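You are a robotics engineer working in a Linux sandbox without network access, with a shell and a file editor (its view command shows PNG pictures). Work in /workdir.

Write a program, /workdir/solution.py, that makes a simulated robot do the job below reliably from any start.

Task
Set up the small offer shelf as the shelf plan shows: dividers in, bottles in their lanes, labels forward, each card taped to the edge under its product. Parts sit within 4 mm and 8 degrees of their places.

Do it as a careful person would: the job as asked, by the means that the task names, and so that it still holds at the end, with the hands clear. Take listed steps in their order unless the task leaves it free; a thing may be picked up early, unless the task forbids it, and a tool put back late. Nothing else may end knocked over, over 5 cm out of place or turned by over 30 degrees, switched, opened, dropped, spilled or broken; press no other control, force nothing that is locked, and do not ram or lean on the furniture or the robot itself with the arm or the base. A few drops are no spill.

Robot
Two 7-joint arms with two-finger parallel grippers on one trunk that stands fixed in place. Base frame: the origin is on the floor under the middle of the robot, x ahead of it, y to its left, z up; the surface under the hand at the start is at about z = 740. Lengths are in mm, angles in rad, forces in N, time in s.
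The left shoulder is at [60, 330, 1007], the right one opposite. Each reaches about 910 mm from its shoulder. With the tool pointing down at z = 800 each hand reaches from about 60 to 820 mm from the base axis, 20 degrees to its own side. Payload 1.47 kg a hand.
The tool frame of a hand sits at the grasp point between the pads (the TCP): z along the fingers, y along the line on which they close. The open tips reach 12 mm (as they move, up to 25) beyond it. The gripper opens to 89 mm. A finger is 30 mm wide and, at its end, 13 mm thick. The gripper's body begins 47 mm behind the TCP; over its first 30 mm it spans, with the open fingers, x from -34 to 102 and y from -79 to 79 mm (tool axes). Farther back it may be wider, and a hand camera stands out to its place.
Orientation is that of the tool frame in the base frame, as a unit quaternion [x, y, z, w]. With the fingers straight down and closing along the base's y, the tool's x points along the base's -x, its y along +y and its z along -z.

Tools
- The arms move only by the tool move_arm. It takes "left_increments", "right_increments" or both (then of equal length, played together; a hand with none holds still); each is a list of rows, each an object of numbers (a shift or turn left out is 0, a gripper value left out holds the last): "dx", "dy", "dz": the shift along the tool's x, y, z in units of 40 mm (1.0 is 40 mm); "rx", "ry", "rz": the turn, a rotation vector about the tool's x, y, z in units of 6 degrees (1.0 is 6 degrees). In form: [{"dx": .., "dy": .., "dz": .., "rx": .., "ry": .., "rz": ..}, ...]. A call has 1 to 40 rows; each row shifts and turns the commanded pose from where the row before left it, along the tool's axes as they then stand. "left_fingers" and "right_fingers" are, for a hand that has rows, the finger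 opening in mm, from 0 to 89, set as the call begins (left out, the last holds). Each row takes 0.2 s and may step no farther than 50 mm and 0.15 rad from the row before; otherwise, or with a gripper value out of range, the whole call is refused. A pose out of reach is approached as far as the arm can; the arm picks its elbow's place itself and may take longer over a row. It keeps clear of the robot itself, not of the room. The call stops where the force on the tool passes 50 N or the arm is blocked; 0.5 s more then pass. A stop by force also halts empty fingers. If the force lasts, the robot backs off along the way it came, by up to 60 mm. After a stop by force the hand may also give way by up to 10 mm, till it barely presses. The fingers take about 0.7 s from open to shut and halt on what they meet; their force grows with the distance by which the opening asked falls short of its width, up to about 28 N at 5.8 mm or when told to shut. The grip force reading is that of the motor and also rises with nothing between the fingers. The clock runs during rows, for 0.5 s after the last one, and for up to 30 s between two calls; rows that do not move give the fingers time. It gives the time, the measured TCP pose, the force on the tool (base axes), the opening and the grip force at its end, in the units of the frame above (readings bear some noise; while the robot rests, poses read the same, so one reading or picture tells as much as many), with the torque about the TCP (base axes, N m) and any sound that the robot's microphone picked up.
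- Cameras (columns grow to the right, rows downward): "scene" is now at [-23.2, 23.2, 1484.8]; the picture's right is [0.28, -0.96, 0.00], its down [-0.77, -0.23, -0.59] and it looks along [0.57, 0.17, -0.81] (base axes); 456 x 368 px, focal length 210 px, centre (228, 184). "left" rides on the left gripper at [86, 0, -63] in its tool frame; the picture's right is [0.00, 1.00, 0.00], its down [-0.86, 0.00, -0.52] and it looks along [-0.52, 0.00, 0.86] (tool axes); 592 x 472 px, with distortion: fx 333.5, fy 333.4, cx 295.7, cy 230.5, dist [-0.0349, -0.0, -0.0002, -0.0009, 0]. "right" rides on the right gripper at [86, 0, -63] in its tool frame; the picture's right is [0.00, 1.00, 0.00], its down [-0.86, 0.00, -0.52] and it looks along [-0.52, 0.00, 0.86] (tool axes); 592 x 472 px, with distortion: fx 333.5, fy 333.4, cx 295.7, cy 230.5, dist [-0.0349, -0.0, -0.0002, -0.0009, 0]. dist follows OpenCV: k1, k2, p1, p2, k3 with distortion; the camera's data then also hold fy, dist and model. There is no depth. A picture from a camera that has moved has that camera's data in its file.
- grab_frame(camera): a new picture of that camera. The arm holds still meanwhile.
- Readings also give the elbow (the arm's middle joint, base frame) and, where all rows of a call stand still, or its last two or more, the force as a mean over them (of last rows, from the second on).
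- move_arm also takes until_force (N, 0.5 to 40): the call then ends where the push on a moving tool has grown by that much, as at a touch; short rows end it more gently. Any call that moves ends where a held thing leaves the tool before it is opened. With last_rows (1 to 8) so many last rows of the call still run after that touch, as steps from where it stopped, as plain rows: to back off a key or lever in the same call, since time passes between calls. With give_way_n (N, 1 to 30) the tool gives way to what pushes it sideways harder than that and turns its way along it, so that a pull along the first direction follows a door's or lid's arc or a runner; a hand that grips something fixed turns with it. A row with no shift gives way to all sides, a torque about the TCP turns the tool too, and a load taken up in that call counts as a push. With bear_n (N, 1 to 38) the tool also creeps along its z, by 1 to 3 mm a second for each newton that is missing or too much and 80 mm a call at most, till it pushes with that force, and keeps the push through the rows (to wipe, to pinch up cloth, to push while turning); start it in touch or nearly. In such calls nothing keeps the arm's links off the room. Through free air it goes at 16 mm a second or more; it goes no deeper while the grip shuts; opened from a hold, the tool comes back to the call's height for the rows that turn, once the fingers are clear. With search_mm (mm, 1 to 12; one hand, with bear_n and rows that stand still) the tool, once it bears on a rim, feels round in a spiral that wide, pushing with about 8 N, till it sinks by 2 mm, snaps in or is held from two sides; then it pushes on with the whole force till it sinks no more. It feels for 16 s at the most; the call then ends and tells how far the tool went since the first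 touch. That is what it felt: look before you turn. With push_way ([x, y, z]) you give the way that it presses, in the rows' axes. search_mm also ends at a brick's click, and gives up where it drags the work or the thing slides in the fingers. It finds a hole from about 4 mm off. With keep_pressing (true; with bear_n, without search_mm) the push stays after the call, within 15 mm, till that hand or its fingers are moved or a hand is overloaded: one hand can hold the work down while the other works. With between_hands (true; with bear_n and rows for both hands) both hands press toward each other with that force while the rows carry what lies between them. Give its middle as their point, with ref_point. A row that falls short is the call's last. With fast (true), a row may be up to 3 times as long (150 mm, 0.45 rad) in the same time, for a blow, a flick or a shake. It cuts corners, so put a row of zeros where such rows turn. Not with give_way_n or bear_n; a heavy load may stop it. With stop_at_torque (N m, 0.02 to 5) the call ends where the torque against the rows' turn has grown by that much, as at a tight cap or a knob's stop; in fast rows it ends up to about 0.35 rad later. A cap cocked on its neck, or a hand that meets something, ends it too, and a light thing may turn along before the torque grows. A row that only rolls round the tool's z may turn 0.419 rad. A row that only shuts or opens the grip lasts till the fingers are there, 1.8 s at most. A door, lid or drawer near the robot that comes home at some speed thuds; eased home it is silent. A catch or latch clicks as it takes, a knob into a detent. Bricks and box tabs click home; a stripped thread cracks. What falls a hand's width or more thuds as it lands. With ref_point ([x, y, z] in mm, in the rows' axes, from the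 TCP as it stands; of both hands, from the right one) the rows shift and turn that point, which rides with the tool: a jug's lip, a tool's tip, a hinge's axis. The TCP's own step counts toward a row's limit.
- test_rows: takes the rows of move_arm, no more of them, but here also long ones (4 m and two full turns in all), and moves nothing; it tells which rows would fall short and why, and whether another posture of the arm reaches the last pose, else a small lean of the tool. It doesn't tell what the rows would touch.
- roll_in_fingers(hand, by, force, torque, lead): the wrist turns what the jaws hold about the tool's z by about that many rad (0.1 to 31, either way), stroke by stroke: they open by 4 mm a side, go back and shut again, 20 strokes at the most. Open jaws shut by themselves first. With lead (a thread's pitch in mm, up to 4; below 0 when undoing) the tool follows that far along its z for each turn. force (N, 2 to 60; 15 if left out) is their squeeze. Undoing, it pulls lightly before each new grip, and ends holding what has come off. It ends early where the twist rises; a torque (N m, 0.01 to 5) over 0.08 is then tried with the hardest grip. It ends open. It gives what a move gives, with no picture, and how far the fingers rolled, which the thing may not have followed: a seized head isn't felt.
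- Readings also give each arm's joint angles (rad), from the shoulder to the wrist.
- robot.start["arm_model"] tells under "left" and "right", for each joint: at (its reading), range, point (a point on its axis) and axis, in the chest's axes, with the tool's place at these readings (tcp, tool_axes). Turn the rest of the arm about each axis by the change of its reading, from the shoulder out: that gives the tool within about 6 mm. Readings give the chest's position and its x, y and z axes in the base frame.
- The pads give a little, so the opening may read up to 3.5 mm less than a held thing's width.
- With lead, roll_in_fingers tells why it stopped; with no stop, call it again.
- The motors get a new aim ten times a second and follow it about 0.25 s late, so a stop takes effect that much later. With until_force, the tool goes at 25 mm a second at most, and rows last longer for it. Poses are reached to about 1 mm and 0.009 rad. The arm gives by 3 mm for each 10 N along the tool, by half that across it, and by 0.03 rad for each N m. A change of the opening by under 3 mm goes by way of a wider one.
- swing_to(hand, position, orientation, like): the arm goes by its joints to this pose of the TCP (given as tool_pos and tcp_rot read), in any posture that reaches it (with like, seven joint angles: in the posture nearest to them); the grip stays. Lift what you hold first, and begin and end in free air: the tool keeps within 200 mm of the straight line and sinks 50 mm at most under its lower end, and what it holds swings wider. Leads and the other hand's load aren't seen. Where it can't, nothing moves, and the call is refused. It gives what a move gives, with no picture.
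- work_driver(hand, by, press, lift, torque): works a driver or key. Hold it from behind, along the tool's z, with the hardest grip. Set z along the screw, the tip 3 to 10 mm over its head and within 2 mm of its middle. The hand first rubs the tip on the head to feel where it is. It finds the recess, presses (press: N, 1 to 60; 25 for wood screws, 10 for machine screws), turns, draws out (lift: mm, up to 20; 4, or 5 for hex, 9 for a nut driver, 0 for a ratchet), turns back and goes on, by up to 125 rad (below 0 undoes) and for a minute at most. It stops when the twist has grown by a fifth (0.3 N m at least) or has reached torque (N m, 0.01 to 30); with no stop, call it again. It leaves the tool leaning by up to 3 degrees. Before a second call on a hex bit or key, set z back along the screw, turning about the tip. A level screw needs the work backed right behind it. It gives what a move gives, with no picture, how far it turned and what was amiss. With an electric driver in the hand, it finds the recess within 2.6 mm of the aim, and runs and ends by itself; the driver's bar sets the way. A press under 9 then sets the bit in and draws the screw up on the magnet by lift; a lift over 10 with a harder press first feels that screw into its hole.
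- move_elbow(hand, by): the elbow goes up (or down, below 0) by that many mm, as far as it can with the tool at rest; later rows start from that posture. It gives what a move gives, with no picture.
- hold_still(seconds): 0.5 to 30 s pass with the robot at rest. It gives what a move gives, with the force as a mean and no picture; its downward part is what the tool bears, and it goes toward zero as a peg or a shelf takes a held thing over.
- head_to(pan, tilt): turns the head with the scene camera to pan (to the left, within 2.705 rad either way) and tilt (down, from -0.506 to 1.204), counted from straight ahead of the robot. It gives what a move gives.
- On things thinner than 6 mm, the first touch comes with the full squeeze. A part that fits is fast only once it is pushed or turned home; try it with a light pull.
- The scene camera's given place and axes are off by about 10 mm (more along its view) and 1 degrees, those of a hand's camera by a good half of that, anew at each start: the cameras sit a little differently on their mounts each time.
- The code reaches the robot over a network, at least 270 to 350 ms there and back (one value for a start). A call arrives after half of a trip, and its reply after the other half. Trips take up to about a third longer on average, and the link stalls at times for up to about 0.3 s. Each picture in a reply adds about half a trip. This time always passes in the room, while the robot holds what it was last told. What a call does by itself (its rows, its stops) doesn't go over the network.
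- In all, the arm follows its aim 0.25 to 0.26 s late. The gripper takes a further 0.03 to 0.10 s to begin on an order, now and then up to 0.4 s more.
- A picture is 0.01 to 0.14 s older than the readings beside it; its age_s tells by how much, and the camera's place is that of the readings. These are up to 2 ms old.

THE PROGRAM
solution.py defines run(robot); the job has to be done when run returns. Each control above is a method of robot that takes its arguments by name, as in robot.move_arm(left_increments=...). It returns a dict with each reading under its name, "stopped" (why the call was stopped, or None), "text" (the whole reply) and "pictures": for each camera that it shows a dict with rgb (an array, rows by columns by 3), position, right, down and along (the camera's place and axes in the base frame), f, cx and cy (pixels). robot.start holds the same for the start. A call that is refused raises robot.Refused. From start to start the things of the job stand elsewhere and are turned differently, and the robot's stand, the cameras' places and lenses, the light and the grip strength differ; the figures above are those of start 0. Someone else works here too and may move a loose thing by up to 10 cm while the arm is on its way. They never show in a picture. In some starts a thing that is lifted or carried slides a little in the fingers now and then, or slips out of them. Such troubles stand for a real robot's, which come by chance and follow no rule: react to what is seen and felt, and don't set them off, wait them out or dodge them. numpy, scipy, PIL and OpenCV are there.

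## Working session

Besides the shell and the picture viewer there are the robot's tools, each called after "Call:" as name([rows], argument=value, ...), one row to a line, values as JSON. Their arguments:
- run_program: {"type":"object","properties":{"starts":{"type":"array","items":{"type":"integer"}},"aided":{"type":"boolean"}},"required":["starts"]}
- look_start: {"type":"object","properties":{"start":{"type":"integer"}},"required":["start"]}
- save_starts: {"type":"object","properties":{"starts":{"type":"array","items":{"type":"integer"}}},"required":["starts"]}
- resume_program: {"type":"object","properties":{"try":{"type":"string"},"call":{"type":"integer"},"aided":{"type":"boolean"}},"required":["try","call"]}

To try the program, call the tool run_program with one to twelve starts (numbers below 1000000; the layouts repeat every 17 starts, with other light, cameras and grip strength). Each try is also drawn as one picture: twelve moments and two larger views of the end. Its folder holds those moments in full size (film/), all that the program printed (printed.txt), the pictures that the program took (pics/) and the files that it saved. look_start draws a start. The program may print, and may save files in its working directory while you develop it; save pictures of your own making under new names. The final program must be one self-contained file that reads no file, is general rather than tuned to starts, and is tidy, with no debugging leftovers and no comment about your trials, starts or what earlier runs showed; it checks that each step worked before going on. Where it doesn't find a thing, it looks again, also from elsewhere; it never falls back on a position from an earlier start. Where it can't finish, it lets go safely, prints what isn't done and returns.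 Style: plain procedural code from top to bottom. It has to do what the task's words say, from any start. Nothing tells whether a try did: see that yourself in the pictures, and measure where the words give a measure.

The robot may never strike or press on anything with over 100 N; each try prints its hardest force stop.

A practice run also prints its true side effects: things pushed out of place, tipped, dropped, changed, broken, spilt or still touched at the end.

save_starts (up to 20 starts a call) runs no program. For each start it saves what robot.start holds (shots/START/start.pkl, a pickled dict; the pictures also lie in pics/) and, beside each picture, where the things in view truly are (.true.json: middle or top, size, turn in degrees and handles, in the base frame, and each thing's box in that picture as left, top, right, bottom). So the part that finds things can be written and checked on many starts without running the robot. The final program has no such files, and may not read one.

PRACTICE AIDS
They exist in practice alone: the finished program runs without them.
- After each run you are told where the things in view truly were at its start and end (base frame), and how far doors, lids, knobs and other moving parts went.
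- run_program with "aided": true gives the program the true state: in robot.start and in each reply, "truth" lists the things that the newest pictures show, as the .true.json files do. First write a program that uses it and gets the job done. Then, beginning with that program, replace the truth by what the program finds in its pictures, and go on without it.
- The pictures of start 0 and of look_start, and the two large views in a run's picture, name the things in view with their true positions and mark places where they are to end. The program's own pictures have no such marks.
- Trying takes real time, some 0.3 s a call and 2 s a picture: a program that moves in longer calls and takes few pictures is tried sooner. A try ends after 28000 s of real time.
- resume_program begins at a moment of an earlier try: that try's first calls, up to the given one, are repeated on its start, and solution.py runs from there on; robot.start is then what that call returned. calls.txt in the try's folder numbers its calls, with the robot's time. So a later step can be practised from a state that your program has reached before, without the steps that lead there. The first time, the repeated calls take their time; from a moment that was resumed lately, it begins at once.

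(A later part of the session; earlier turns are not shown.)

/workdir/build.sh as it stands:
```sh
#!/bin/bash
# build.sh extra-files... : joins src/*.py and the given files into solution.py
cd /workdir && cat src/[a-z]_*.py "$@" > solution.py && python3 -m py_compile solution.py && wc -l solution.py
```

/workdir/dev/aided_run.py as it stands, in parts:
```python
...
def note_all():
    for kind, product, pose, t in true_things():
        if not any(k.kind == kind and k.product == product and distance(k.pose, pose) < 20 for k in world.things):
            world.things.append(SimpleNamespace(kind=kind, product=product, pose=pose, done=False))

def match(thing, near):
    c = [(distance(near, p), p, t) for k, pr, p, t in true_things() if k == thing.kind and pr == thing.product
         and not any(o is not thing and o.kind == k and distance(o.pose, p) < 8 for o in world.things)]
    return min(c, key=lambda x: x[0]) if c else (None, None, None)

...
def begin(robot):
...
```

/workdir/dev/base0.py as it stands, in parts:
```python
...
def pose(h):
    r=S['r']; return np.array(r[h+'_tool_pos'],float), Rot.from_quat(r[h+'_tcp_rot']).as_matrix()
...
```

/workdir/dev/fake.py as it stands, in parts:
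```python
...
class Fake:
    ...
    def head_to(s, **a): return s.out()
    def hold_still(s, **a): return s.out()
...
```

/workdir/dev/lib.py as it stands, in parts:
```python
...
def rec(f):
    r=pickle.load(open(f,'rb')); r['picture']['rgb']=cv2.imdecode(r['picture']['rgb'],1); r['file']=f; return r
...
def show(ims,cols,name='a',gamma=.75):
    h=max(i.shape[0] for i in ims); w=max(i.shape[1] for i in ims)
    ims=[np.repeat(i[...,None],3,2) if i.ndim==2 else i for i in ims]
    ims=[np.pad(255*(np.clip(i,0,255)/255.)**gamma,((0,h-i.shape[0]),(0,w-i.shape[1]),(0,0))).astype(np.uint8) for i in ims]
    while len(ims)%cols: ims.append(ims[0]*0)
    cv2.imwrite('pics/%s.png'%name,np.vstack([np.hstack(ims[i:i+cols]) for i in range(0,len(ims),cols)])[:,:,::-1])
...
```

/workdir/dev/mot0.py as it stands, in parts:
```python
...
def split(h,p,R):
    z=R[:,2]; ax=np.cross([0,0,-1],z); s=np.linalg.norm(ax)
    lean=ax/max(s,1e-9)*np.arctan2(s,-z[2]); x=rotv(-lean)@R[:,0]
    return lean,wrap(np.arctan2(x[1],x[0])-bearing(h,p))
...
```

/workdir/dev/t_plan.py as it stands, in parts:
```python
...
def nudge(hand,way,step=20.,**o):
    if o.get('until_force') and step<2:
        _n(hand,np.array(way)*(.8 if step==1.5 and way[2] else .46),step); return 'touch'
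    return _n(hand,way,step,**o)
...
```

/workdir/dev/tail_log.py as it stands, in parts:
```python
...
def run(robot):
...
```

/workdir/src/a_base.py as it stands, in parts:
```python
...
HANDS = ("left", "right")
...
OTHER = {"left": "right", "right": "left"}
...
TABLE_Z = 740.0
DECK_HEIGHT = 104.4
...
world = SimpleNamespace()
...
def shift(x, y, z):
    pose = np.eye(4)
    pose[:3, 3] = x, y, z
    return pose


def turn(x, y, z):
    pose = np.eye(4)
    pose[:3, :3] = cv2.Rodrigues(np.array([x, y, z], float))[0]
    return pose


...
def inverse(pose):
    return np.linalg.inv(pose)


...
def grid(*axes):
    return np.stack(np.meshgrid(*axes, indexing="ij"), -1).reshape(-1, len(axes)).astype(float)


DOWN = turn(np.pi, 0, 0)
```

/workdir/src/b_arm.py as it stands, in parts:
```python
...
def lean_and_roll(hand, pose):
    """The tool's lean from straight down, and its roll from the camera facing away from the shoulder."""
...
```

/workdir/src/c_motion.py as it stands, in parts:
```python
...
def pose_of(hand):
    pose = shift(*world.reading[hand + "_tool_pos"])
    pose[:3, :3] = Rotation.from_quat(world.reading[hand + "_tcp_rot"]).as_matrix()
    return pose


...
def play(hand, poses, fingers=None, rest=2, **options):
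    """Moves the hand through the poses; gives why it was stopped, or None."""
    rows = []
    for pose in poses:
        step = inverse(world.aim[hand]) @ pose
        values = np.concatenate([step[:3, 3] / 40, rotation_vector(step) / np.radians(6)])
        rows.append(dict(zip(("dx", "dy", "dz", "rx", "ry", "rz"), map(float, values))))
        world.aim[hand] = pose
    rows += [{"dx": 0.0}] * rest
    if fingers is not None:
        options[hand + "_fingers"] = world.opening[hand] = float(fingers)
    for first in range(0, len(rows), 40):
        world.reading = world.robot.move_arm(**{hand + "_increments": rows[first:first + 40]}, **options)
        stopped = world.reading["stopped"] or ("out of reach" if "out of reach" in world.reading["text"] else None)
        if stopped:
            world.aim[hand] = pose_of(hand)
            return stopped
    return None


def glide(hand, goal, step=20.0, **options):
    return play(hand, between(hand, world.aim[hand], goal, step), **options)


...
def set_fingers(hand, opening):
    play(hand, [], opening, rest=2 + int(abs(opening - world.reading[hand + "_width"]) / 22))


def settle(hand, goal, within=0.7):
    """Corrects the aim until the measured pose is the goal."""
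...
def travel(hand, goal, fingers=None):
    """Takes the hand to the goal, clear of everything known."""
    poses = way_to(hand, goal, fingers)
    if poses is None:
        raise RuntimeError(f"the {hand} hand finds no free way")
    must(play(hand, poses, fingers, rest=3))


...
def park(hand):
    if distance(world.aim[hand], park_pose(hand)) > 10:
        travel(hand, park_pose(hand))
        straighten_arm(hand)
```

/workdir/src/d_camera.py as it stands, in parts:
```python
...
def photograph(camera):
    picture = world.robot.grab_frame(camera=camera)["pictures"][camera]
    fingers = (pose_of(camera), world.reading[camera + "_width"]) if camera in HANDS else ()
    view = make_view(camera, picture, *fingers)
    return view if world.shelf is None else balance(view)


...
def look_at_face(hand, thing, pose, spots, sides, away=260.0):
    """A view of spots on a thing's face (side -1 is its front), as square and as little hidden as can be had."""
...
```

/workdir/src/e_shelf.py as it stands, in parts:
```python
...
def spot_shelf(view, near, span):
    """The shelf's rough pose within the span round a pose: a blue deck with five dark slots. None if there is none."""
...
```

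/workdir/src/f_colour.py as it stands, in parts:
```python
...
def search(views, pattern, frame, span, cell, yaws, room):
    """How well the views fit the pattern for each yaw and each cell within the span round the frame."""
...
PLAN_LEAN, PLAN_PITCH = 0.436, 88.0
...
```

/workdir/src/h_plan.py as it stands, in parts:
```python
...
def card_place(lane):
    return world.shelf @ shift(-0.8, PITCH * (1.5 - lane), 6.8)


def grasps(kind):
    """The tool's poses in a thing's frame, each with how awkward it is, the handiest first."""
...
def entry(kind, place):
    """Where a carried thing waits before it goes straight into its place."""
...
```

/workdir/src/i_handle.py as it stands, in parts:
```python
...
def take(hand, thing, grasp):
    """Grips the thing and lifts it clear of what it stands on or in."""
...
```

```bash
cd /workdir && c() { sed -n "/^$2 /,/^$3 /p" runs/016_start$1/moves.txt | sed 's/move_arm //; s/q \[[^]]*\]//' | cut -c1-210; echo; }; c 2 97 99; c 3 252 254; c 8 238 240; c 9 213 215;  c 13 82 84; c 7 42 46; c 11 44 48; cat runs/016_start5/printed.txt | cut -c1-250 | head -20
```

```text
97 t=225.1 r 6 [ 613.3 -521.9  827.4] w 4.3 F [0.0, 0.3, -0.2]   
99 t=228.1 r 23 [ 608.8 -442.9  960.5] w 0.1 F [1.2, 1.5, 2.8]  stopped in row 7 (right hand): the held thing left the tool; the commanded pose is now the measured one ['stopped in row 7 (right hand): the held 

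252 t=565.2 l 6 [477.3 412.8 920.6] w 26.0 F [-0.1, 0.1, -2.8]   
254 t=570.3 l 29 [ 438.3  262.8 1099.5] w 0.0 F [-0.6, -0.3, -0.3]  stopped in row 17 (left hand): the held thing left the tool; the commanded pose is now the measured one ['heard: thud', 'stopped in row 17 (le

238 t=561.9 r 9 [399.4 250.7 895.6] w 50.5 F [0.1, 0.3, -0.2]   
239 t=564.0 r 4 [399.4 250.8 896. ] w 26.9 F [0.4, -0.2, 0.0]   
240 t=566.1 r 6 [399.1 251.3 922. ] w 0.0 F [0.5, -0.3, -0.5]   

213 t=484.7 l 6 [685.8 260.  920.4] w 26.8 F [-0.4, -0.8, -2.6]   
215 t=488.1 l 35 [ 654.7  251.8 1105.6] w 0.2 F [-1.2, 0.2, 3.2]  stopped in row 8 (left hand): the held thing left the tool; the commanded pose is now the measured one ['stopped in row 8 (left hand): the held 

82 t=197.5 l 6 [ 378.9 -269.   828.6] w 4.6 F [0.2, -0.4, -0.8]   
84 t=201.9 l 25 [440.5 -75.1 928.7] w 0.0 F [0.6, 0.6, 0.3]  stopped in row 15 (left hand): the held thing left the tool; the commanded pose is now the measured one ['heard: thud', 'stopped in row 15 (left hand

42 t=116.4 r 3 [ 692.  -415.5  801.9] w 4.9 F [0.6, 0.8, 1.2]   
43 t=118.4 r 6 [ 691.7 -416.   826.6] w 4.9 F [-0.8, 0.1, -0.6]   
45 t=126.6 r 32 [610.7 159.3 918.6] w 5.0 F [-7.8, -4.0, 8.7]   
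47 t=128.9 r 5 [611.6 159.6 913.7] w 5.0 F [-6.9, -7.2, 19.7]   
48 t=130.6 r 4 [614.  158.7 905.8] w 5.0 F [-8.0, -9.0, 29.6]   
49 t=132.0 r 3 [615.2 159.  899.2] w 5.0 F [-5.3, -7.4, 30.6]   
50 t=133.4 r 3 [615.2 158.8 898.5] w 5.0 F [-1.5, -4.7, 29.3]   
51 t=134.8 r 3 [614.8 158.4 896. ] w 5.0 F [0.3, -5.2, 31.6]   
52 t=136.2 r 3 [614.5 158.3 895.7] w 5.0 F [1.4, -4.3, 30.2]   
53 t=137.6 r 3 [614.1 158.4 895.6] w 5.0 F [3.1, -3.4, 30.4]   
54 t=140.3 r 15 [613.3 158.3 885.5] w 5.0 F [0.2, -0.7, 0.6]  stopped in row 9 (right hand): the force on the tool changed by as much as was asked; the commanded pose now lies on the row's line, as far along as
55 t=141.9 r 4 [612.  159.3 896.2] w 5.0 F [0.0, -0.5, 1.1]   
56 t=143.3 r 3 [610.9 157.8 894.9] w 4.9 F [-0.2, 0.0, -0.3]   
57 t=144.7 r 3 [611.2 157.7 895. ] w 4.9 F [0.6, 0.9, -0.4]   
58 t=146.1 r 3 [611.1 157.8 895. ] w 4.9 F [-0.2, 0.4, -0.8]   
59 t=149.2 r 15 [611.  158.1 885.6] w 4.9 F [0.4, -0.2, 1.3]  stopped in row 11 (right hand): the force on the tool changed by as much as was asked; the commanded pose now lies on the row's line, as far along a
60 t=150.8 r 4 [613.8 157.7 895.5] w 4.9 F [-0.2, -0.1, -0.2]   
61 t=152.2 r 3 [614.  157.8 895.4] w 4.9 F [0.1, 1.1, 0.1]   
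62 t=155.4 r 15 [613.5 158.4 885.8] w 4.9 F [-0.8, 0.5, 0.7]  stopped in row 12 (right hand): the force on the tool changed by as much as was asked; the commanded pose now lies on the row's line, as far along a
63 t=157.0 r 4 [614.  158.5 893.5] w 5.4 F [0.0, -2.0, -0.6]   
64 t=158.4 r 3 [612.1 161.3 897.4] w 5.4 F [-0.9, -0.3, 2.4]   
65 t=160.6 r 3 [613.6 158.4 894.5] w 5.4 F [-0.3, -2.5, -0.8]   
66 t=162.0 r 3 [612.7 158.8 895.2] w 5.4 F [0.0, -2.8, -1.5]   
67 t=163.4 r 3 [612.1 160.6 897.5] w 5.4 F [1.0, -0.6, 2.8]   
68 t=164.8 r 3 [612.4 159.  895.6] w 5.4 F [0.1, -2.3, 1.3]   
69 t=166.7 r 15 [611.5 158.9 895.7] w 5.4 F [0.0, -1.3, 1.5]  stopped in row 5 (right hand): the force on the tool changed by as much as was asked; the commanded pose now lies on the row's line, as far along as
70 t=168.9 r 3 [611.7 157.3 895.3] w 4.5 F [0.3, 1.1, -0.4]   
71 t=170.3 r 3 [613.1 157.2 895. ] w 4.5 F [-0.9, 2.2, 0.3]   
72 t=171.7 r 3 [613.5 157.3 895.3] w 5.4 F [-0.1, 2.9, -1.5]   
73 t=173.1 r 3 [613.5 157.3 895.3] w 5.4 F [-0.2, 3.7, -0.8]   
74 t=174.5 r 3 [612.9 156.  897. ] w 5.4 F [-1.1, 1.8, 3.1]   
75 t=175.9 r 3 [612.9 156.5 896.6] w 5.4 F [-1.1, 1.8, 3.1]   
76 t=177.3 r 3 [612.  157.2 895.7] w 5.4 F [0.0, 2.9, 3.3]   
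77 t=180.2 r 15 [612.4 157.6 885.4] w 5.4 F [0.5, 1.5, 0.3]  stopped in row 10 (right hand): the force on the tool changed by as much as was asked; the commanded pose now lies on the row's line, as far along as
78 t=181.8 r 4 [610.1 157.2 895.1] w 5.4 F [0.6, 2.8, -0.5]   
79 t=183.3 r 3 [609.4 157.2 896.1] w 4.8 F [0.8, -0.2, -0.6]   
80 t=184.7 r 3 [609.9 158.4 895.4] w 4.8 F [0.1, -0.1, 1.0]   
81 t=187.7 r 15 [609.4 158.2 885.4] w 4.8 F [0.1, -0.5, 0.0]  stopped in row 11 (right hand): the force on the tool changed by as much as was asked; the commanded pose now lies on the row's line, as far along a
82 t=189.3 r 4 [615.1 158.5 895.7] w 4.8 F [0.3, 0.7, -0.5]   
83 t=190.7 r 3 [615.9 158.  895.1] w 4.8 F [-0.5, -0.1, -0.5]   
84 t=192.1 r 3 [615.5 158.3 895.8] w 4.8 F [-0.3, 0.2, 0.4]   
85 t=194.8 r 15 [614.7 158.7 886.5] w 4.8 F [-1.7, -0.6, 0.6]  stopped in row 9 (right hand): the force on the tool changed by as much as was asked; the commanded pose now lies on the row's line, as far along a

44 t=125.7 l 3 [ 469.  -191.3  803.1] w 4.9 F [0.2, -1.1, 0.0]   
45 t=127.7 l 6 [ 468.7 -191.5  826.9] w 4.9 F [0.5, -0.4, 0.4]   
47 t=134.4 l 25 [498.5 308.1 914.9] w 4.9 F [-0.8, 1.3, 1.8]   
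49 t=136.8 l 4 [498.4 308.2 914.1] w 4.9 F [3.2, 0.1, 18.7]   
50 t=138.4 l 4 [495.3 307.3 906. ] w 4.9 F [7.2, 0.2, 20.1]   
51 t=139.9 l 3 [489.  307.9 896.4] w 4.9 F [4.5, -0.4, 13.0]   
52 t=141.4 l 3 [487.6 308.3 895.7] w 4.9 F [1.1, -1.4, 6.9]   
53 t=142.9 l 3 [489.1 308.6 896.4] w 4.9 F [-0.8, -2.1, 1.7]   
54 t=144.3 l 3 [491.1 308.5 898.2] w 4.9 F [0.3, -1.2, -0.7]   
55 t=145.8 l 3 [492.  308.3 900.4] w 4.9 F [-0.2, -0.7, 0.4]   
56 t=147.9 l 15 [491.8 308.2 896.3] w 4.9 F [-1.1, -0.8, 0.0]  stopped in row 6 (left hand): the force on the tool changed by as much as was asked; the commanded pose now lies on the row's line, as far along as
57 t=149.4 l 3 [489.8 308.5 901.9] w 4.9 F [-0.2, 0.0, 0.4]   
58 t=150.9 l 3 [491.  307.6 902.8] w 4.9 F [0.4, 0.5, -0.1]   
59 t=153.4 l 15 [491.8 307.4 896.3] w 4.9 F [-0.1, -0.4, 1.4]  stopped in row 8 (left hand): the force on the tool changed by as much as was asked; the commanded pose now lies on the row's line, as far along as
60 t=154.9 l 3 [492.7 307.7 902.8] w 4.9 F [-0.2, 0.2, 0.6]   
61 t=156.4 l 3 [494.  308.5 902.4] w 4.9 F [-0.1, -0.1, -0.6]   
62 t=158.7 l 15 [494.  308.6 896.2] w 4.9 F [0.0, 0.4, 0.9]  stopped in row 7 (left hand): the force on the tool changed by as much as was asked; the commanded pose now lies on the row's line, as far along as t
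63 t=160.1 l 3 [492.7 308.7 901.9] w 5.4 F [-0.4, -3.2, 0.4]   
64 t=161.6 l 3 [491.6 308.7 902.9] w 5.4 F [-0.1, -3.3, 0.3]   
65 t=163.0 l 3 [492.1 308.8 902.7] w 5.4 F [-1.0, -3.0, 0.3]   
66 t=165.4 l 15 [492.7 308.9 896.9] w 5.4 F [0.4, -2.7, 0.4]  stopped in row 8 (left hand): the force on the tool changed by as much as was asked; the commanded pose now lies on the row's line, as far along as 
67 t=166.8 l 3 [492.1 307.5 901.7] w 4.7 F [0.0, 0.4, 0.4]   
68 t=168.3 l 3 [491.7 307.4 903. ] w 4.7 F [-1.0, 0.3, -0.2]   
69 t=169.8 l 3 [492.7 307.1 902.9] w 5.2 F [-1.0, 3.3, 0.3]   
70 t=171.3 l 3 [492.5 307.1 903. ] w 5.2 F [-0.7, 3.8, -0.4]   
71 t=172.7 l 3 [492.7 307.1 902.4] w 5.2 F [-0.6, 2.9, 0.1]   
72 t=175.0 l 15 [492.6 307.3 896.3] w 5.2 F [-0.6, 2.5, 0.6]  stopped in row 7 (left hand): the force on the tool changed by as much as was asked; the commanded pose now lies on the row's line, as far along as 
73 t=176.4 l 3 [488.8 307.  902.1] w 5.2 F [0.2, 3.5, -1.3]   
74 t=178.0 l 3 [489.  307.7 902.7] w 5.2 F [-0.3, 1.4, -0.9]   
75 t=179.5 l 3 [489.  307.5 902.6] w 4.8 F [0.3, 0.8, 0.0]   
76 t=181.9 l 15 [489.5 307.7 896.3] w 4.8 F [0.9, 0.4, 1.2]  stopped in row 7 (left hand): the force on the tool changed by as much as was asked; the commanded pose now lies on the row's line, as far along as t
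77 t=183.5 l 4 [494.7 307.7 903.2] w 4.8 F [-0.7, 0.0, 0.4]   
78 t=185.0 l 3 [495.1 307.9 902.3] w 4.8 F [0.2, -0.5, -0.6]   
79 t=187.3 l 15 [495.6 308.  896.7] w 4.8 F [-0.3, 0.4, 1.3]  stopped in row 7 (left hand): the force on the tool changed by as much as was asked; the commanded pose now lies on the row's line, as far along as 

t=102 c35 v13 cal 0.86 [421.1  -58.32 844.13] 16
t=102 c35 v13 True [308. -33.   0.] 0.026660880648857407 True
t=128 c46 v16 SLID divider [ 0.96  0.82 -5.7 ] -0 0
t=238 c100 v28 SLID divider [ 0.37 -0.3  -5.5 ] -0 0
t=415 c187 v47 SLID toilet gel bottle [-0.52  0.55 -2.49] -4 1
t=426 c194 v48 DIFF toilet gel bottle [ 1.33  0.16 -0.67] -4 0 [498.0, -219.0, 921.0]
t=426 c194 v48 placed toilet gel bottle [-0.18  1.28  0.  ] -4
t=638 c282 v70 TROUBLE floor wash bottle the floor wash bottle is not between the fingers
t=638 c283 v71 {'name': 'small floor wash bottle', 'centre': [372.0, 226.0, 816.0], 'size': [54.0, 36.0, 153.0], 'yaw': -4.0, 'tilt': 0, 'foot_top_z': [740.0, 893.0]} [370.6 227.4 920.4] 0.1
t=643 c287 v73 FELL {'name': 'small floor wash bottle', 'centre': [372.0, 226.0, 816.0], 'size': [54.0, 36.0, 153.0], 'yaw': -4.0, 'tilt': 0, 'foot_top_z': [740.0, 893.0]}
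t=731 c325 v81 DIFF floor wash card [ 2.63 -6.27 52.42] 1 85 [422.0, 98.0, 871.0]
t=731 c325 v81 TROUBLE floor wash card moved
t=746 c329 v82 DIFF floor wash card [-59.41  34.04  69.  ] -55 97 [362.0, 131.0, 940.0]
t=746 c329 v82 TROUBLE floor wash card moved
t=754 c332 v83 DIFF floor wash card [-88.45  16.06  57.  ] -155 94 [323.0, 212.0, 997.0]
t=754 c332 v83 TROUBLE floor wash card moved
t=792 c338 v85 DIFF surface cleaner card [2. 0. 0.] 0 87 [270.0, 100.0, 778.0]
t=803 c345 v85 TROUBLE surface cleaner card the surface cleaner card is not between the fingers
t=803 c346 v86 {'name': 'surface cleaner card', 'centre': [276.0, 94.0, 779.0], 'size': [90.0, 64.0, 1.0], 'yaw': -90.0, 'tilt': 95, 'foot_top_z': [747.0, 811.0]} [269.9  99.7 832.1] 7.0
t=813 c350 v88 FELL {'name': 'surface cleaner card', 'centre': [384.0, 562.0, 1076.0], 'size': [90.0, 64.0, 1.0], 'yaw': 35.0, 'tilt': 90, 'foot_top_z': [1044.0, 1108.0]}
```

```bash
cd /workdir && cat >> dev/lib.py <<'E'
def pic(run,i):
    r=rec('runs/%s/v%03d.pkl'%(run,i)); im=r['picture']['rgb'].astype(np.float32); im=im*200/np.percentile(im,90)
    im=np.ascontiguousarray(im); cv2.putText(im,'%s v%d'%(run[4:],i),(5,16),0,.55,(255,0,255),2); return im
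def pics(lst,cols=3,scale=.75,name='a'):
    show([cv2.resize(pic(*x),None,fx=scale,fy=scale,interpolation=cv2.INTER_AREA) for x in lst],cols,name)
E
cat > /tmp/t.py <<'E'
exec(open('/workdir/dev/lib.py').read())
R=lambda n:'016_start%d'%n
pics([(R(7),14),(R(7),15),(R(7),16),(R(11),14),(R(11),15),(R(11),16),(R(2),34),(R(2),35),(R(2),50)])
E
python3 /tmp/t.py
```

```text
(no output)
```

View /workdir/pics/a.png

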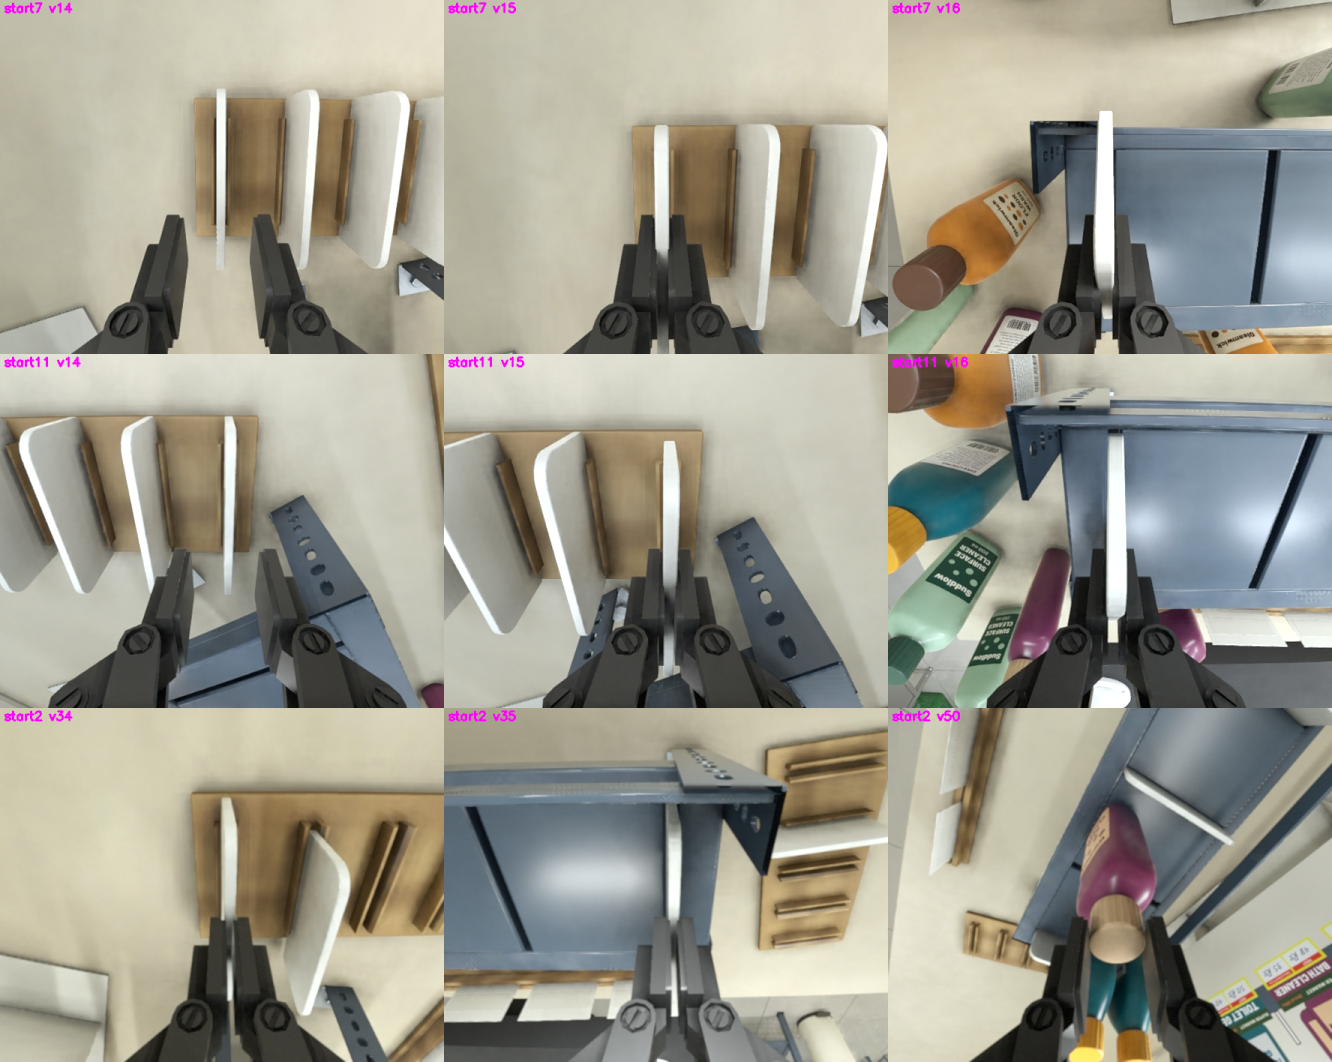

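```bash
cd /workdir && cat > /tmp/t.py <<'E'
exec(open('/workdir/dev/lib.py').read())
for run in sorted(glob.glob('runs/01[56]_start*')):
    last={}
    for f in sorted(glob.glob(run+'/v*.pkl')):
        r=pickle.load(open(f,'rb')); T=r['truth']; T=T['things'] if isinstance(T,dict) else T
        for t in T or []:
            if t['name'].split()[-1] in('bottle','divider','card'): continue
            p=np.array(t['centre']+[t['yaw']])
            if t['name'] not in last:
                if run.endswith(('t8','t5')): print(run[5:],t['name'],t['centre'],t['size'],t['yaw'])
            elif np.abs(p-last[t['name']][0]).max()>3: print(run[5:],'moved',t['name'],last[t['name']],p,f[-8:-4])
            last[t['name']]=p,f[-8:-4]
E
python3 /tmp/t.py; c() { sed -n "/^$2 /,/^$3 /p" runs/016_start$1/moves.txt | sed 's/move_arm //; s/q \[[^]]*\]//' | cut -c1-110; echo; }; c 5 309 324; c 8 332 342
cat > /tmp/t.py <<'E'
exec(open('/workdir/dev/lib.py').read())
R=lambda n:'016_start%d'%n
pics([(R(5),77),(R(5),78),(R(5),80),(R(5),81),(R(5),82),(R(8),1),(R(8),12),(R(8),86),(R(8),87)])
E
python3 /tmp/t.py
```

```text
309 t=701.6 l 12 [392.9 105.5 876.4] w 0.8 F [-0.4, -0.7, 0.1]   
311 t=711.1 r 40 [265.    2.3 951.8] w 39.6 F [-0.6, -0.2, 0.8]   
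312 t=712.5 r 3 [264.9   2.  951.8] w 39.6 F [0.5, -1.3, 0.5]   
314 t=714.9 l 5 [411.  104.4 875.6] w 0.8 F [-0.3, -0.2, -0.8]   
315 t=716.4 l 3 [415.7 104.6 874.7] w 0.8 F [0.8, 0.5, 0.7]   
316 t=717.8 l 3 [414.6 103.2 870.2] w 0.8 F [-0.6, -0.2, -0.6]   
317 t=719.2 l 3 [415.8 103.1 870.9] w 0.8 F [0.0, -0.9, 0.6]   
318 t=720.7 l 3 [415.9 103.2 870.9] w 0.8 F [0.1, -0.5, -0.6]   
319 t=722.1 l 3 [415.8 104.2 869.9] w 0.8 F [-0.6, -0.3, 0.8]   
320 t=723.5 l 3 [415.9 104.  869.9] w 0.8 F [-0.4, 0.9, 0.2]   
321 t=725.0 l 3 [414.6 104.1 871.1] w 0.8 F [-0.3, -0.2, 0.4]   
322 t=727.5 l 14 [419.4 104.5 870.2] w 0.8 F [-0.3, 0.1, -0.3]  stopped in row 8 (left hand): the force on the
323 t=728.9 l 2 [419.4 104.2 870.3] w 12.2 F [-0.5, -0.2, -0.2]   
324 t=731.3 l 7 [419.6 103.6 925.5] w 12.2 F [0.9, -1.2, 0.7]   

332 t=788.4 l 33 [ 380.5  560.5 1131. ] w 39.5 F [-0.5, 0.5, 0.7]   
333 t=793.4 r 20 [460.8  52.3 869. ] w 0.0 F [-0.1, 0.0, -0.3]   
334 t=795.5 r 6 [481.2  53.2 839.6] w 0.0 F [0.5, 0.5, 0.1]   
335 t=799.0 r 17 [492.9  53.2 839.4] w 0.0 F [-0.9, -0.2, 0.2]  stopped in row 13 (right hand): the force on t
336 t=800.4 r 2 [481.6  53.6 839.1] w 0.0 F [-0.3, -0.4, 0.1]   
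337 t=802.7 r 5 [481.8  53.3 838.8] w 46.0 F [0.0, -0.2, -0.5]   
338 t=806.4 r 17 [493.5  53.5 839. ] w 46.0 F [-1.8, -1.1, 0.6]  stopped in row 14 (right hand): the force on 
339 t=807.8 r 3 [481.6  52.1 838.9] w 46.0 F [-0.5, 0.5, 0.2]   
340 t=809.9 r 6 [441.9  52.9 896.7] w 46.0 F [-0.5, 0.6, 0.0]   
342 t=813.6 r 10 [390.9  21.8 854.7] w 46.0 F [-0.7, 0.4, 0.4]   
```

View /workdir/pics/a.png

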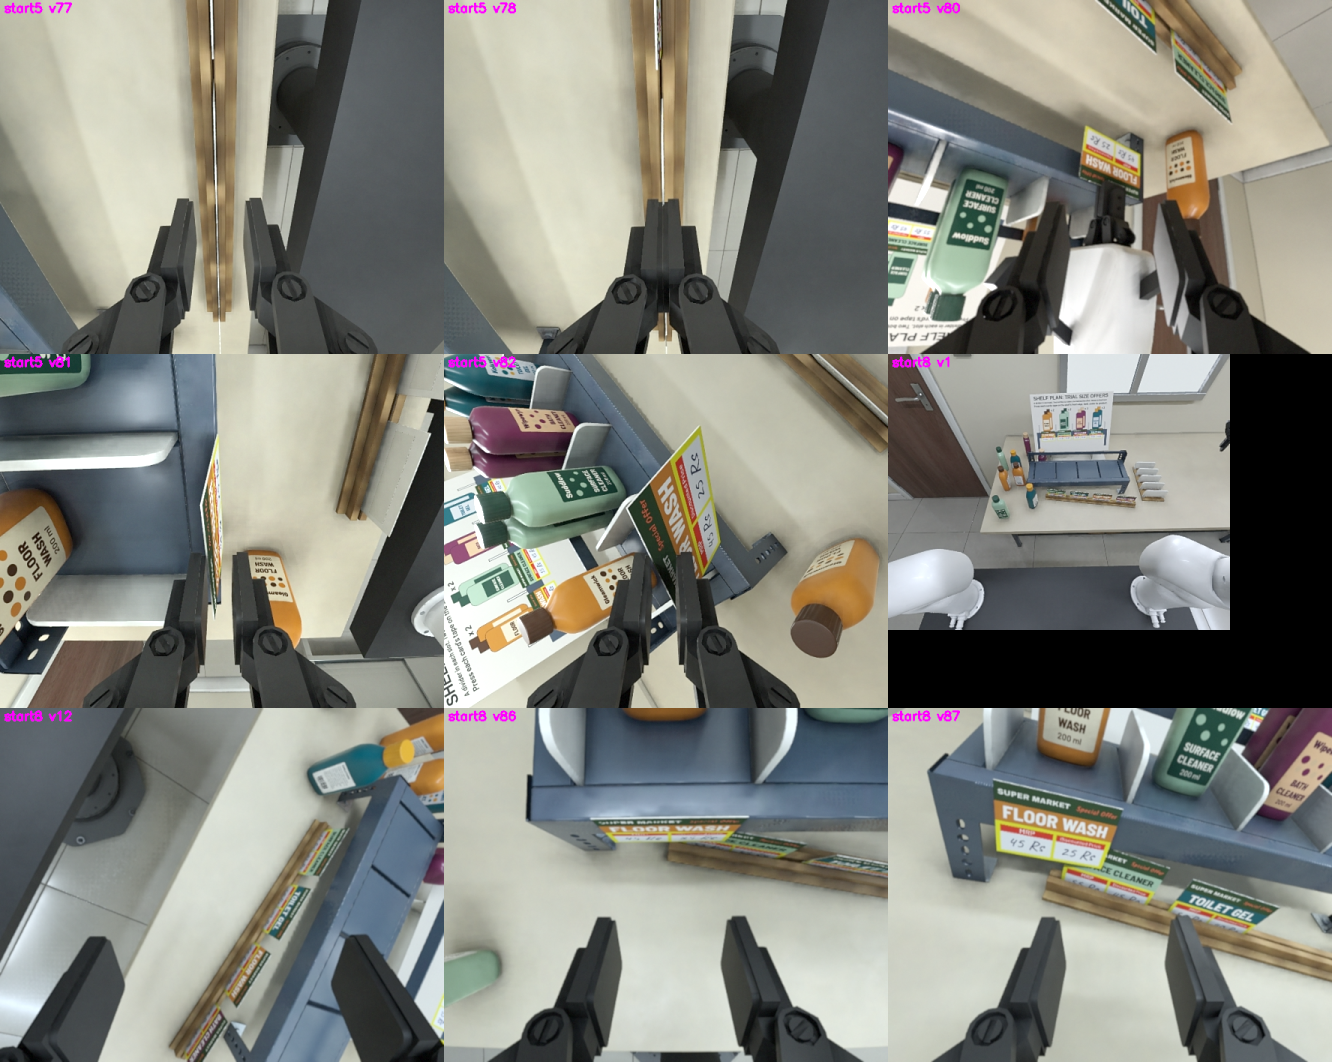

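```bash
cd /workdir && cat > /tmp/t.py <<'E'
import glob,re,numpy as np
for run in sorted(glob.glob('runs/01[56]_start*')):
    L=open(run+'/moves.txt').read().split('\n'); out=[]; prev=None
    P=lambda l:(np.array(re.search(r'\[(.*?)\]',l).group(1).split(),float),float(re.search(r' w ([\d.]+)',l).group(1)))
    for a,b in zip(L,L[1:]):
        if not b: continue
        (p,w),(q,v)=P(a),P(b)
        if 20<w<28 and .3<v<2 and q[2]<840: out.append('pick z%.1f w%.1f'%(q[2],v))
        if .3<w<2 and 10<v<14: out.append('put x%.1f z%.1f |'%(p[0],p[2]))
    m=re.search(r'cal [\d.]+ \[(.*?)\]',open(run+'/printed.txt').read())
    if out: print(run[5:],m.group(1).split()[0],' '.join(out))
E
python3 /tmp/t.py; cat > /tmp/t.py <<'E'
exec(open('/workdir/dev/lib.py').read())
R=lambda n:'016_start%d'%n
a=pic(R(5),81)[100:400,150:450]; b=pic(R(5),82)[80:380,150:450]; c=pic(R(5),83)[80:380,150:450]
r=rec('runs/015_start1/v075.pkl'); d=pic('015_start1',75)[50:350,292:592]
show([cv2.resize(x,None,fx=1.6,fy=1.6,interpolation=cv2.INTER_CUBIC) for x in (a,b,c,d)],2)
E
python3 /tmp/t.py
```

```text
015_start0 471.28 pick z829.9 w0.8 put x469.6 z870.4 | pick z829.9 w0.9 put x469.6 z870.7 | pick z829.7 w1.0 put x469.4 z869.5 |
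015_start1 419.83 pick z828.9 w1.3 put x419.6 z869.5 | pick z829.6 w0.9 put x419.7 z870.6 | pick z829.7 w0.8
015_start4 570.74 pick z830.3 w1.2 put x569.5 z871.0 | pick z829.2 w0.8 put x569.7 z869.7 | pick z829.3 w0.7 put x569.6 z870.7 |
016_start10 471.22 pick z829.7 w1.0 put x469.7 z870.8 | pick z829.9 w0.9 put x469.6 z870.9 |
016_start13 420.39 pick z829.6 w0.8 put x419.6 z870.5 |
016_start14 470.64 pick z829.7 w0.8 put x469.6 z870.4 | pick z829.6 w1.0 put x469.6 z871.0 | pick z830.1 w0.8 put x469.6 z871.8 |
016_start2 520.3 pick z829.7 w1.1 put x519.6 z871.0 | pick z830.4 w0.6 put x519.7 z871.0 | pick z829.4 w0.7 put x519.7 z870.2 |
016_start3 421.17 pick z829.6 w0.8 put x419.6 z871.6 |
016_start5 421.1 pick z829.6 w0.8 put x419.4 z870.2 |
016_start6 470.12 pick z830.2 w0.9 put x469.5 z870.8 | pick z830.3 w0.8 put x469.3 z871.5 | pick z829.7 w0.9 put x469.6 z870.4 |
016_start8 519.95 pick z829.4 w0.5 put x519.6 z869.8 | pick z829.9 w0.9 put x519.5 z871.0 |
016_start9 419.91 pick z829.3 w0.9 put x419.4 z871.5 | pick z829.8 w1.1 put x419.5 z870.7 | pick z829.9 w0.9 put x419.7 z870.6 |
```

View /workdir/pics/a.png

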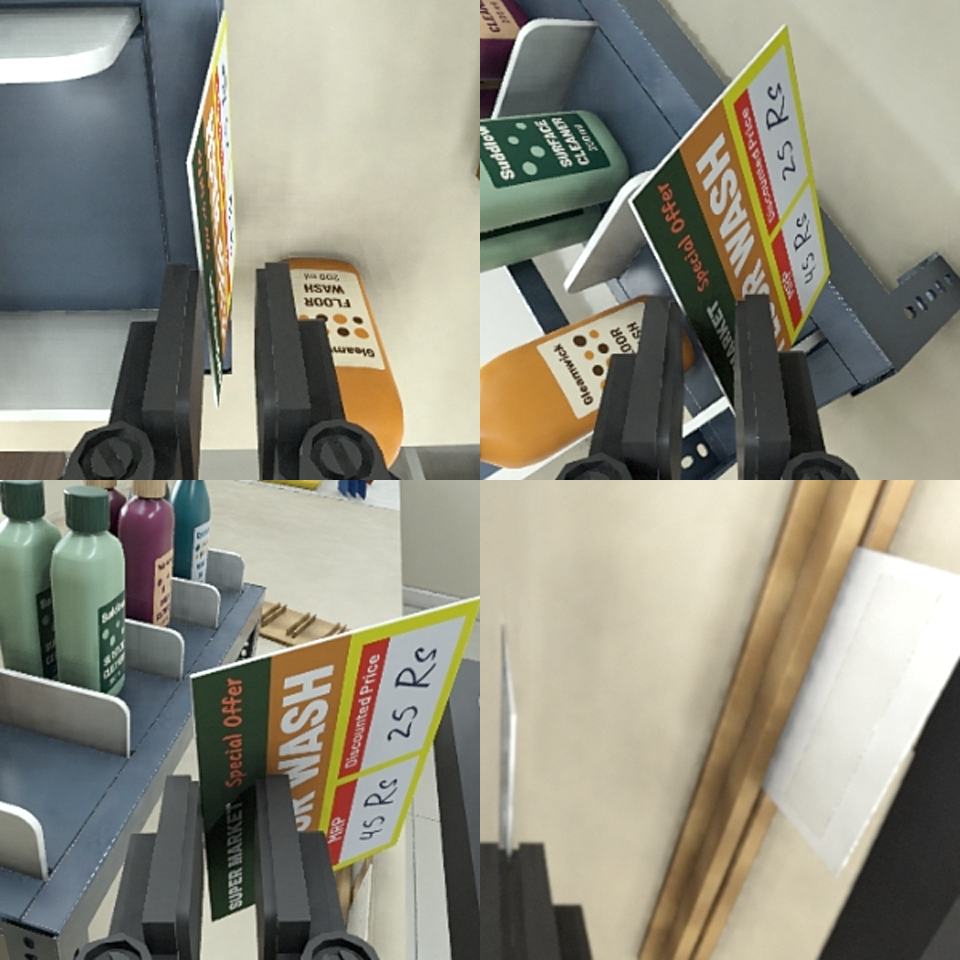

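```bash
cd /workdir && cat > dev/x_glue.py <<'E'

def quick_begin(robot):
    begin(robot)
    for hand in HANDS: park(hand)
    world.reading = robot.head_to(pan=0.0, tilt=0.92)
    world.shelf = spot_shelf(photograph("scene"), shift(520, 0, TABLE_Z + DECK_HEIGHT), (270, 24)); note_all()
    world.plan = world.shelf @ shift(230, 0, 0) @ turn(0, PLAN_LEAN, 0)
    world.unseen = []

def run(robot):
    quick_begin(robot)
    cards = sorted([t for t in world.things if t.kind == "card"], key=lambda t: -t.pose[1, 3])
    for hand, thing in (("left", cards[0]), ("right", cards[-1])):
        park(OTHER[hand])
        g = min((shift(0, 0, 25.1) @ turn(0, 0, s * np.pi / 2) @ DOWN for s in (-1, 1)), key=lambda g: abs(lean_and_roll(hand, thing.pose @ g)[1]))
        travel(hand, shift(0, 0, 30) @ thing.pose @ g, 24)
        out = []
        for depth in (3, 4, 4.5, 5, 5.5, 6, 6.5, 7, 7.5, 8, 9, 10):
            goal = shift(0, 0, -depth) @ thing.pose @ g
            glide(hand, goal, 8.0); settle(hand, goal, 0.5); set_fingers(hand, 0); z = pose_of(hand)[2, 3]
            nudge(hand, (0, 0, 5)); world.reading = robot.hold_still(seconds=15); set_fingers(hand, 24); nudge(hand, (0, 0, 12)); photograph(hand)
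            d, p, t = match(thing, thing.pose); out.append("%.1f:%s" % (835.1 - z, t["foot_top_z"][1]))
            if t["foot_top_z"][1] > 813: break
        print(hand, out, t)
        if t["foot_top_z"][1] > 813:
            nudge(hand, (0, 0, 40)); thing.pose = shift(0, 0, -500)
            v = look_at_face(OTHER[hand], thing, pose_of(hand) @ inverse(g), grid((0,), (-40, 40), (-10, -55)), (1,), 200.0)
            park(OTHER[hand])
E
./build.sh dev/aided_run.py dev/x_glue.py dev/tail_log.py
```

```text
1266 solution.py
```

Call:
run_program(starts=[0,6], aided=true)

```text
start 0: the program ran to its end; ended at 160 s after 51 calls; force stops 0; side effects: offer card multi is still touched; offer card bath is still touched; picture: runs/017_start0/film.png
truly, at the start (base frame, mm): shelf divider middle [344.0, -190.0, 775.0], turned -5.0 degrees; shelf divider middle [393.0, -194.0, 775.0], turned -5.0 degrees; shelf divider middle [443.0, -199.0, 775.0], turned -5.0 degrees; shelf divider middle [493.0, -203.0, 775.0], turned -5.0 degrees; shelf divider middle [543.0, -207.0, 775.0], turned -5.0 degrees; small floor wash bottle middle [776.0, 468.0, 816.0], turned -133.0 degrees; small floor wash bottle middle [654.0, 454.0, 816.0], turned 163.0 degrees; small surface cleaner bottle middle [698.0, 539.0, 816.0], turned -15.0 degrees; small surface cleaner bottle middle [431.0, 301.0, 816.0], turned -151.0 degrees; small bath cleaner bottle middle [664.0, 173.0, 816.0], turned 113.0 degrees; small bath cleaner bottle middle [501.0, 426.0, 816.0], turned 168.0 degrees; small toilet gel bottle middle [419.0, 544.0, 816.0], turned 44.0 degrees; small toilet gel bottle middle [530.0, 536.0, 816.0], turned -27.0 degrees; floor wash card middle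 [321.0, 88.0, 778.0], turned -92.0 degrees; surface cleaner card middle [328.0, 311.0, 778.0], turned -92.0 degrees; bath cleaner card middle [317.0, -24.0, 778.0], turned -92.0 degrees
truly, at the end (base frame, mm): shelf divider middle [344.0, -190.0, 775.0], turned -5.0 degrees; shelf divider middle [393.0, -194.0, 775.0], turned -5.0 degrees; shelf divider middle [443.0, -199.0, 775.0], turned -5.0 degrees; shelf divider middle [493.0, -203.0, 775.0], turned -5.0 degrees; shelf divider middle [543.0, -207.0, 775.0], turned -5.0 degrees; small floor wash bottle middle [776.0, 468.0, 816.0], turned -133.0 degrees; small floor wash bottle middle [654.0, 454.0, 816.0], turned 163.0 degrees; small surface cleaner bottle middle [698.0, 539.0, 816.0], turned -15.0 degrees; small surface cleaner bottle middle [431.0, 301.0, 816.0], turned -151.0 degrees; small bath cleaner bottle middle [664.0, 173.0, 816.0], turned 113.0 degrees; small bath cleaner bottle middle [501.0, 426.0, 816.0], turned 168.0 degrees; small toilet gel bottle middle [419.0, 544.0, 816.0], turned 44.0 degrees; small toilet gel bottle middle [530.0, 536.0, 816.0], turned -27.0 degrees; floor wash card middle [325.0, 88.0, 778.0], turned -91.0 degrees; surface cleaner card middle [360.0, 560.0, 1072.0], turned -51.0 degrees; bath cleaner card middle [327.0, -36.0, 832.0], turned -91.0 degrees
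left ['1.0:810.0', '3.9:835.0'] {'name': 'surface cleaner card', 'centre': [339.0, 323.0, 791.0], 'size': [90.0, 64.0, 1.0], 'yaw': -94.0, 'tilt': 88, 'foot_top_z': [746.0, 835.0]}
right ['1.8:810.0', '4.4:836.0'] {'name': 'bath cleaner card', 'centre': [326.0, -32.0, 794.0], 'size': [90.0, 64.0, 1.0], 'yaw': -89.0, 'tilt': 87, 'foot_top_z': [752.0, 836.0]}
[dev] real 300 s, cpu 4 s, calls 51, pictures 5, clock 160

start 6: the program ran to its end; ended at 138 s after 45 calls; force stops 0; side effects: offer card multi is still touched; offer card bath is still touched; picture: runs/017_start6/film.png
truly, at the start (base frame, mm): shelf divider middle [470.0, -372.0, 775.0], turned 17.0 degrees; shelf divider middle [518.0, -357.0, 775.0], turned 17.0 degrees; shelf divider middle [566.0, -343.0, 775.0], turned 17.0 degrees; shelf divider middle [614.0, -328.0, 775.0], turned 17.0 degrees; shelf divider middle [661.0, -313.0, 775.0], turned 17.0 degrees; small floor wash bottle middle [451.0, -108.0, 816.0], turned -91.0 degrees; small floor wash bottle middle [791.0, 323.0, 816.0], turned 40.0 degrees; small surface cleaner bottle middle [326.0, 389.0, 816.0], turned 67.0 degrees; small surface cleaner bottle middle [652.0, 54.0, 816.0], turned 14.0 degrees; small bath cleaner bottle middle [654.0, 346.0, 816.0], turned -110.0 degrees; small bath cleaner bottle middle [429.0, 170.0, 816.0], turned 153.0 degrees; small toilet gel bottle middle [419.0, 291.0, 816.0], turned 139.0 degrees; small toilet gel bottle middle [499.0, 322.0, 816.0], turned -112.0 degrees; floor wash card middle [338.0, -118.0, 778.0], turned -89.0 degrees; surface cleaner card middle [335.0, 106.0, 778.0], turned -89.0 degrees; bath cleaner card middle [339.0, -230.0, 778.0], turned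 -89.0 degrees
truly, at the end (base frame, mm): shelf divider middle [470.0, -372.0, 775.0], turned 17.0 degrees; shelf divider middle [518.0, -357.0, 775.0], turned 17.0 degrees; shelf divider middle [566.0, -343.0, 775.0], turned 17.0 degrees; shelf divider middle [614.0, -328.0, 775.0], turned 17.0 degrees; shelf divider middle [661.0, -313.0, 775.0], turned 17.0 degrees; small floor wash bottle middle [451.0, -108.0, 816.0], turned -91.0 degrees; small floor wash bottle middle [791.0, 323.0, 816.0], turned 40.0 degrees; small surface cleaner bottle middle [326.0, 389.0, 816.0], turned 67.0 degrees; small surface cleaner bottle middle [652.0, 54.0, 816.0], turned 14.0 degrees; small bath cleaner bottle middle [654.0, 346.0, 816.0], turned -110.0 degrees; small bath cleaner bottle middle [429.0, 170.0, 816.0], turned 153.0 degrees; small toilet gel bottle middle [419.0, 291.0, 816.0], turned 139.0 degrees; small toilet gel bottle middle [499.0, 322.0, 816.0], turned -112.0 degrees; floor wash card middle [344.0, -118.0, 778.0], turned -88.0 degrees; surface cleaner card middle [361.0, 563.0, 1070.0], turned 38.0 degrees; bath cleaner card middle [350.0, -237.0, 831.0], turned -89.0 degrees
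left ['3.3:836.0'] {'name': 'surface cleaner card', 'centre': [344.0, 115.0, 792.0], 'size': [90.0, 64.0, 1.0], 'yaw': -90.0, 'tilt': 87, 'foot_top_z': [747.0, 836.0]}
right ['3.1:810.0', '3.7:831.0'] {'name': 'bath cleaner card', 'centre': [349.0, -235.0, 792.0], 'size': [90.0, 64.0, 1.0], 'yaw': -88.0, 'tilt': 88, 'foot_top_z': [753.0, 831.0]}
[dev] real 274 s, cpu 3 s, calls 45, pictures 4, clock 138
```

```bash
cd /workdir && python3 - <<'E'
s=open('dev/x_glue.py').read()
open('dev/x_base.py','w').write(s[:s.index('def run(robot)')].replace("    world.plan = world.shelf @","    world.shelf = shift(20 + 50 * round((world.shelf[0, 3] - 20) / 50), world.shelf[1, 3], 844.3)\n    world.plan = world.shelf @"))
E
cat > dev/x_glue2.py <<'E'

def run(robot):
    quick_begin(robot)
    cards = sorted([t for t in world.things if t.kind == "card"], key=lambda t: t.pose[1, 3])
    k = 0 if world.shelf[1, 3] > 60 else 1
    V = [[(5, 0, 0), (5, -2, 0), (5, 0, 2), (12, -2, 0), (12, 0, 2), (2, 0, 0), (5, 2, 0), (5, 2, 2), (12, 2, 2), (2, 2, 0), (5, -1, 0), (5, 0, 1)],
         [(12, 3, 0), (5, 3, 2), (2, 3, 0), (12, 0, 0), (12, -2, 0), (12, 0, 2), (5, 0, 0), (5, -2, 0), (5, 0, 2), (2, 0, 0), (5, -1, 0), (5, 0, 1)]][k]
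    hand, thing, place = "right", cards[0], card_place(2)
    g = min((g for _, g in grasps("card")), key=lambda g: abs(lean_and_roll(hand, thing.pose @ g)[1]))
    take(hand, thing, g); travel(hand, entry("card", place) @ world.grasp[hand])
    for force, pitch, yaw in V:
        p = place @ turn(0, -np.radians(pitch), 0) @ turn(0, 0, np.radians(yaw))
        before = shift(-5, 0, 0) @ p @ world.grasp[hand]
        glide(hand, shift(0, 0, 5) @ before, 8.0); settle(hand, shift(0, 0, 4) @ before, 1.2); settle(hand, before, 0.6)
        nudge(hand, (13, 0, 0), 1.0, until_force=force); at = pose_of(hand); F = world.reading[hand + "_contact_force"]
        set_fingers(hand, 12); photograph(hand); t1 = match(thing, place)[2]
        nudge(hand, (0, 0, 9), 4.0); photograph(hand); t = match(thing, place)[2]
        print((force, pitch, yaw), at[:3, 3], F, "open", t1["centre"], t1["tilt"], "up", t["centre"], t["tilt"], t["foot_top_z"], "LOST" if t["foot_top_z"][1] > 854 else "")
        glide(hand, at, 4.0); settle(hand, at, 0.6); set_fingers(hand, 0)
        Fs = []
        for _ in range(4):
            nudge(hand, (-2, 0, 0)); Fs.append(world.reading[hand + "_contact_force"][0])
        nudge(hand, (-16, 0, 3), 4.0); photograph(hand); t = match(thing, place)[2]
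        print("   peel", Fs, world.reading[hand + "_width"], t["centre"], t["tilt"], t["foot_top_z"], pose_of(hand)[:3, 3])
        if t["centre"][0] > place[0, 3] - 12 or t["foot_top_z"][1] - t["foot_top_z"][0] > 70 or t["centre"][2] < 810: break
        world.grasp[hand] = inverse(shift(pose_of(hand)[0, 3], t["centre"][1], t["centre"][2] + 32)) @ pose_of(hand)
E
./build.sh dev/aided_run.py dev/x_base.py dev/x_glue2.py dev/tail_log.py
```

```text
1274 solution.py
```

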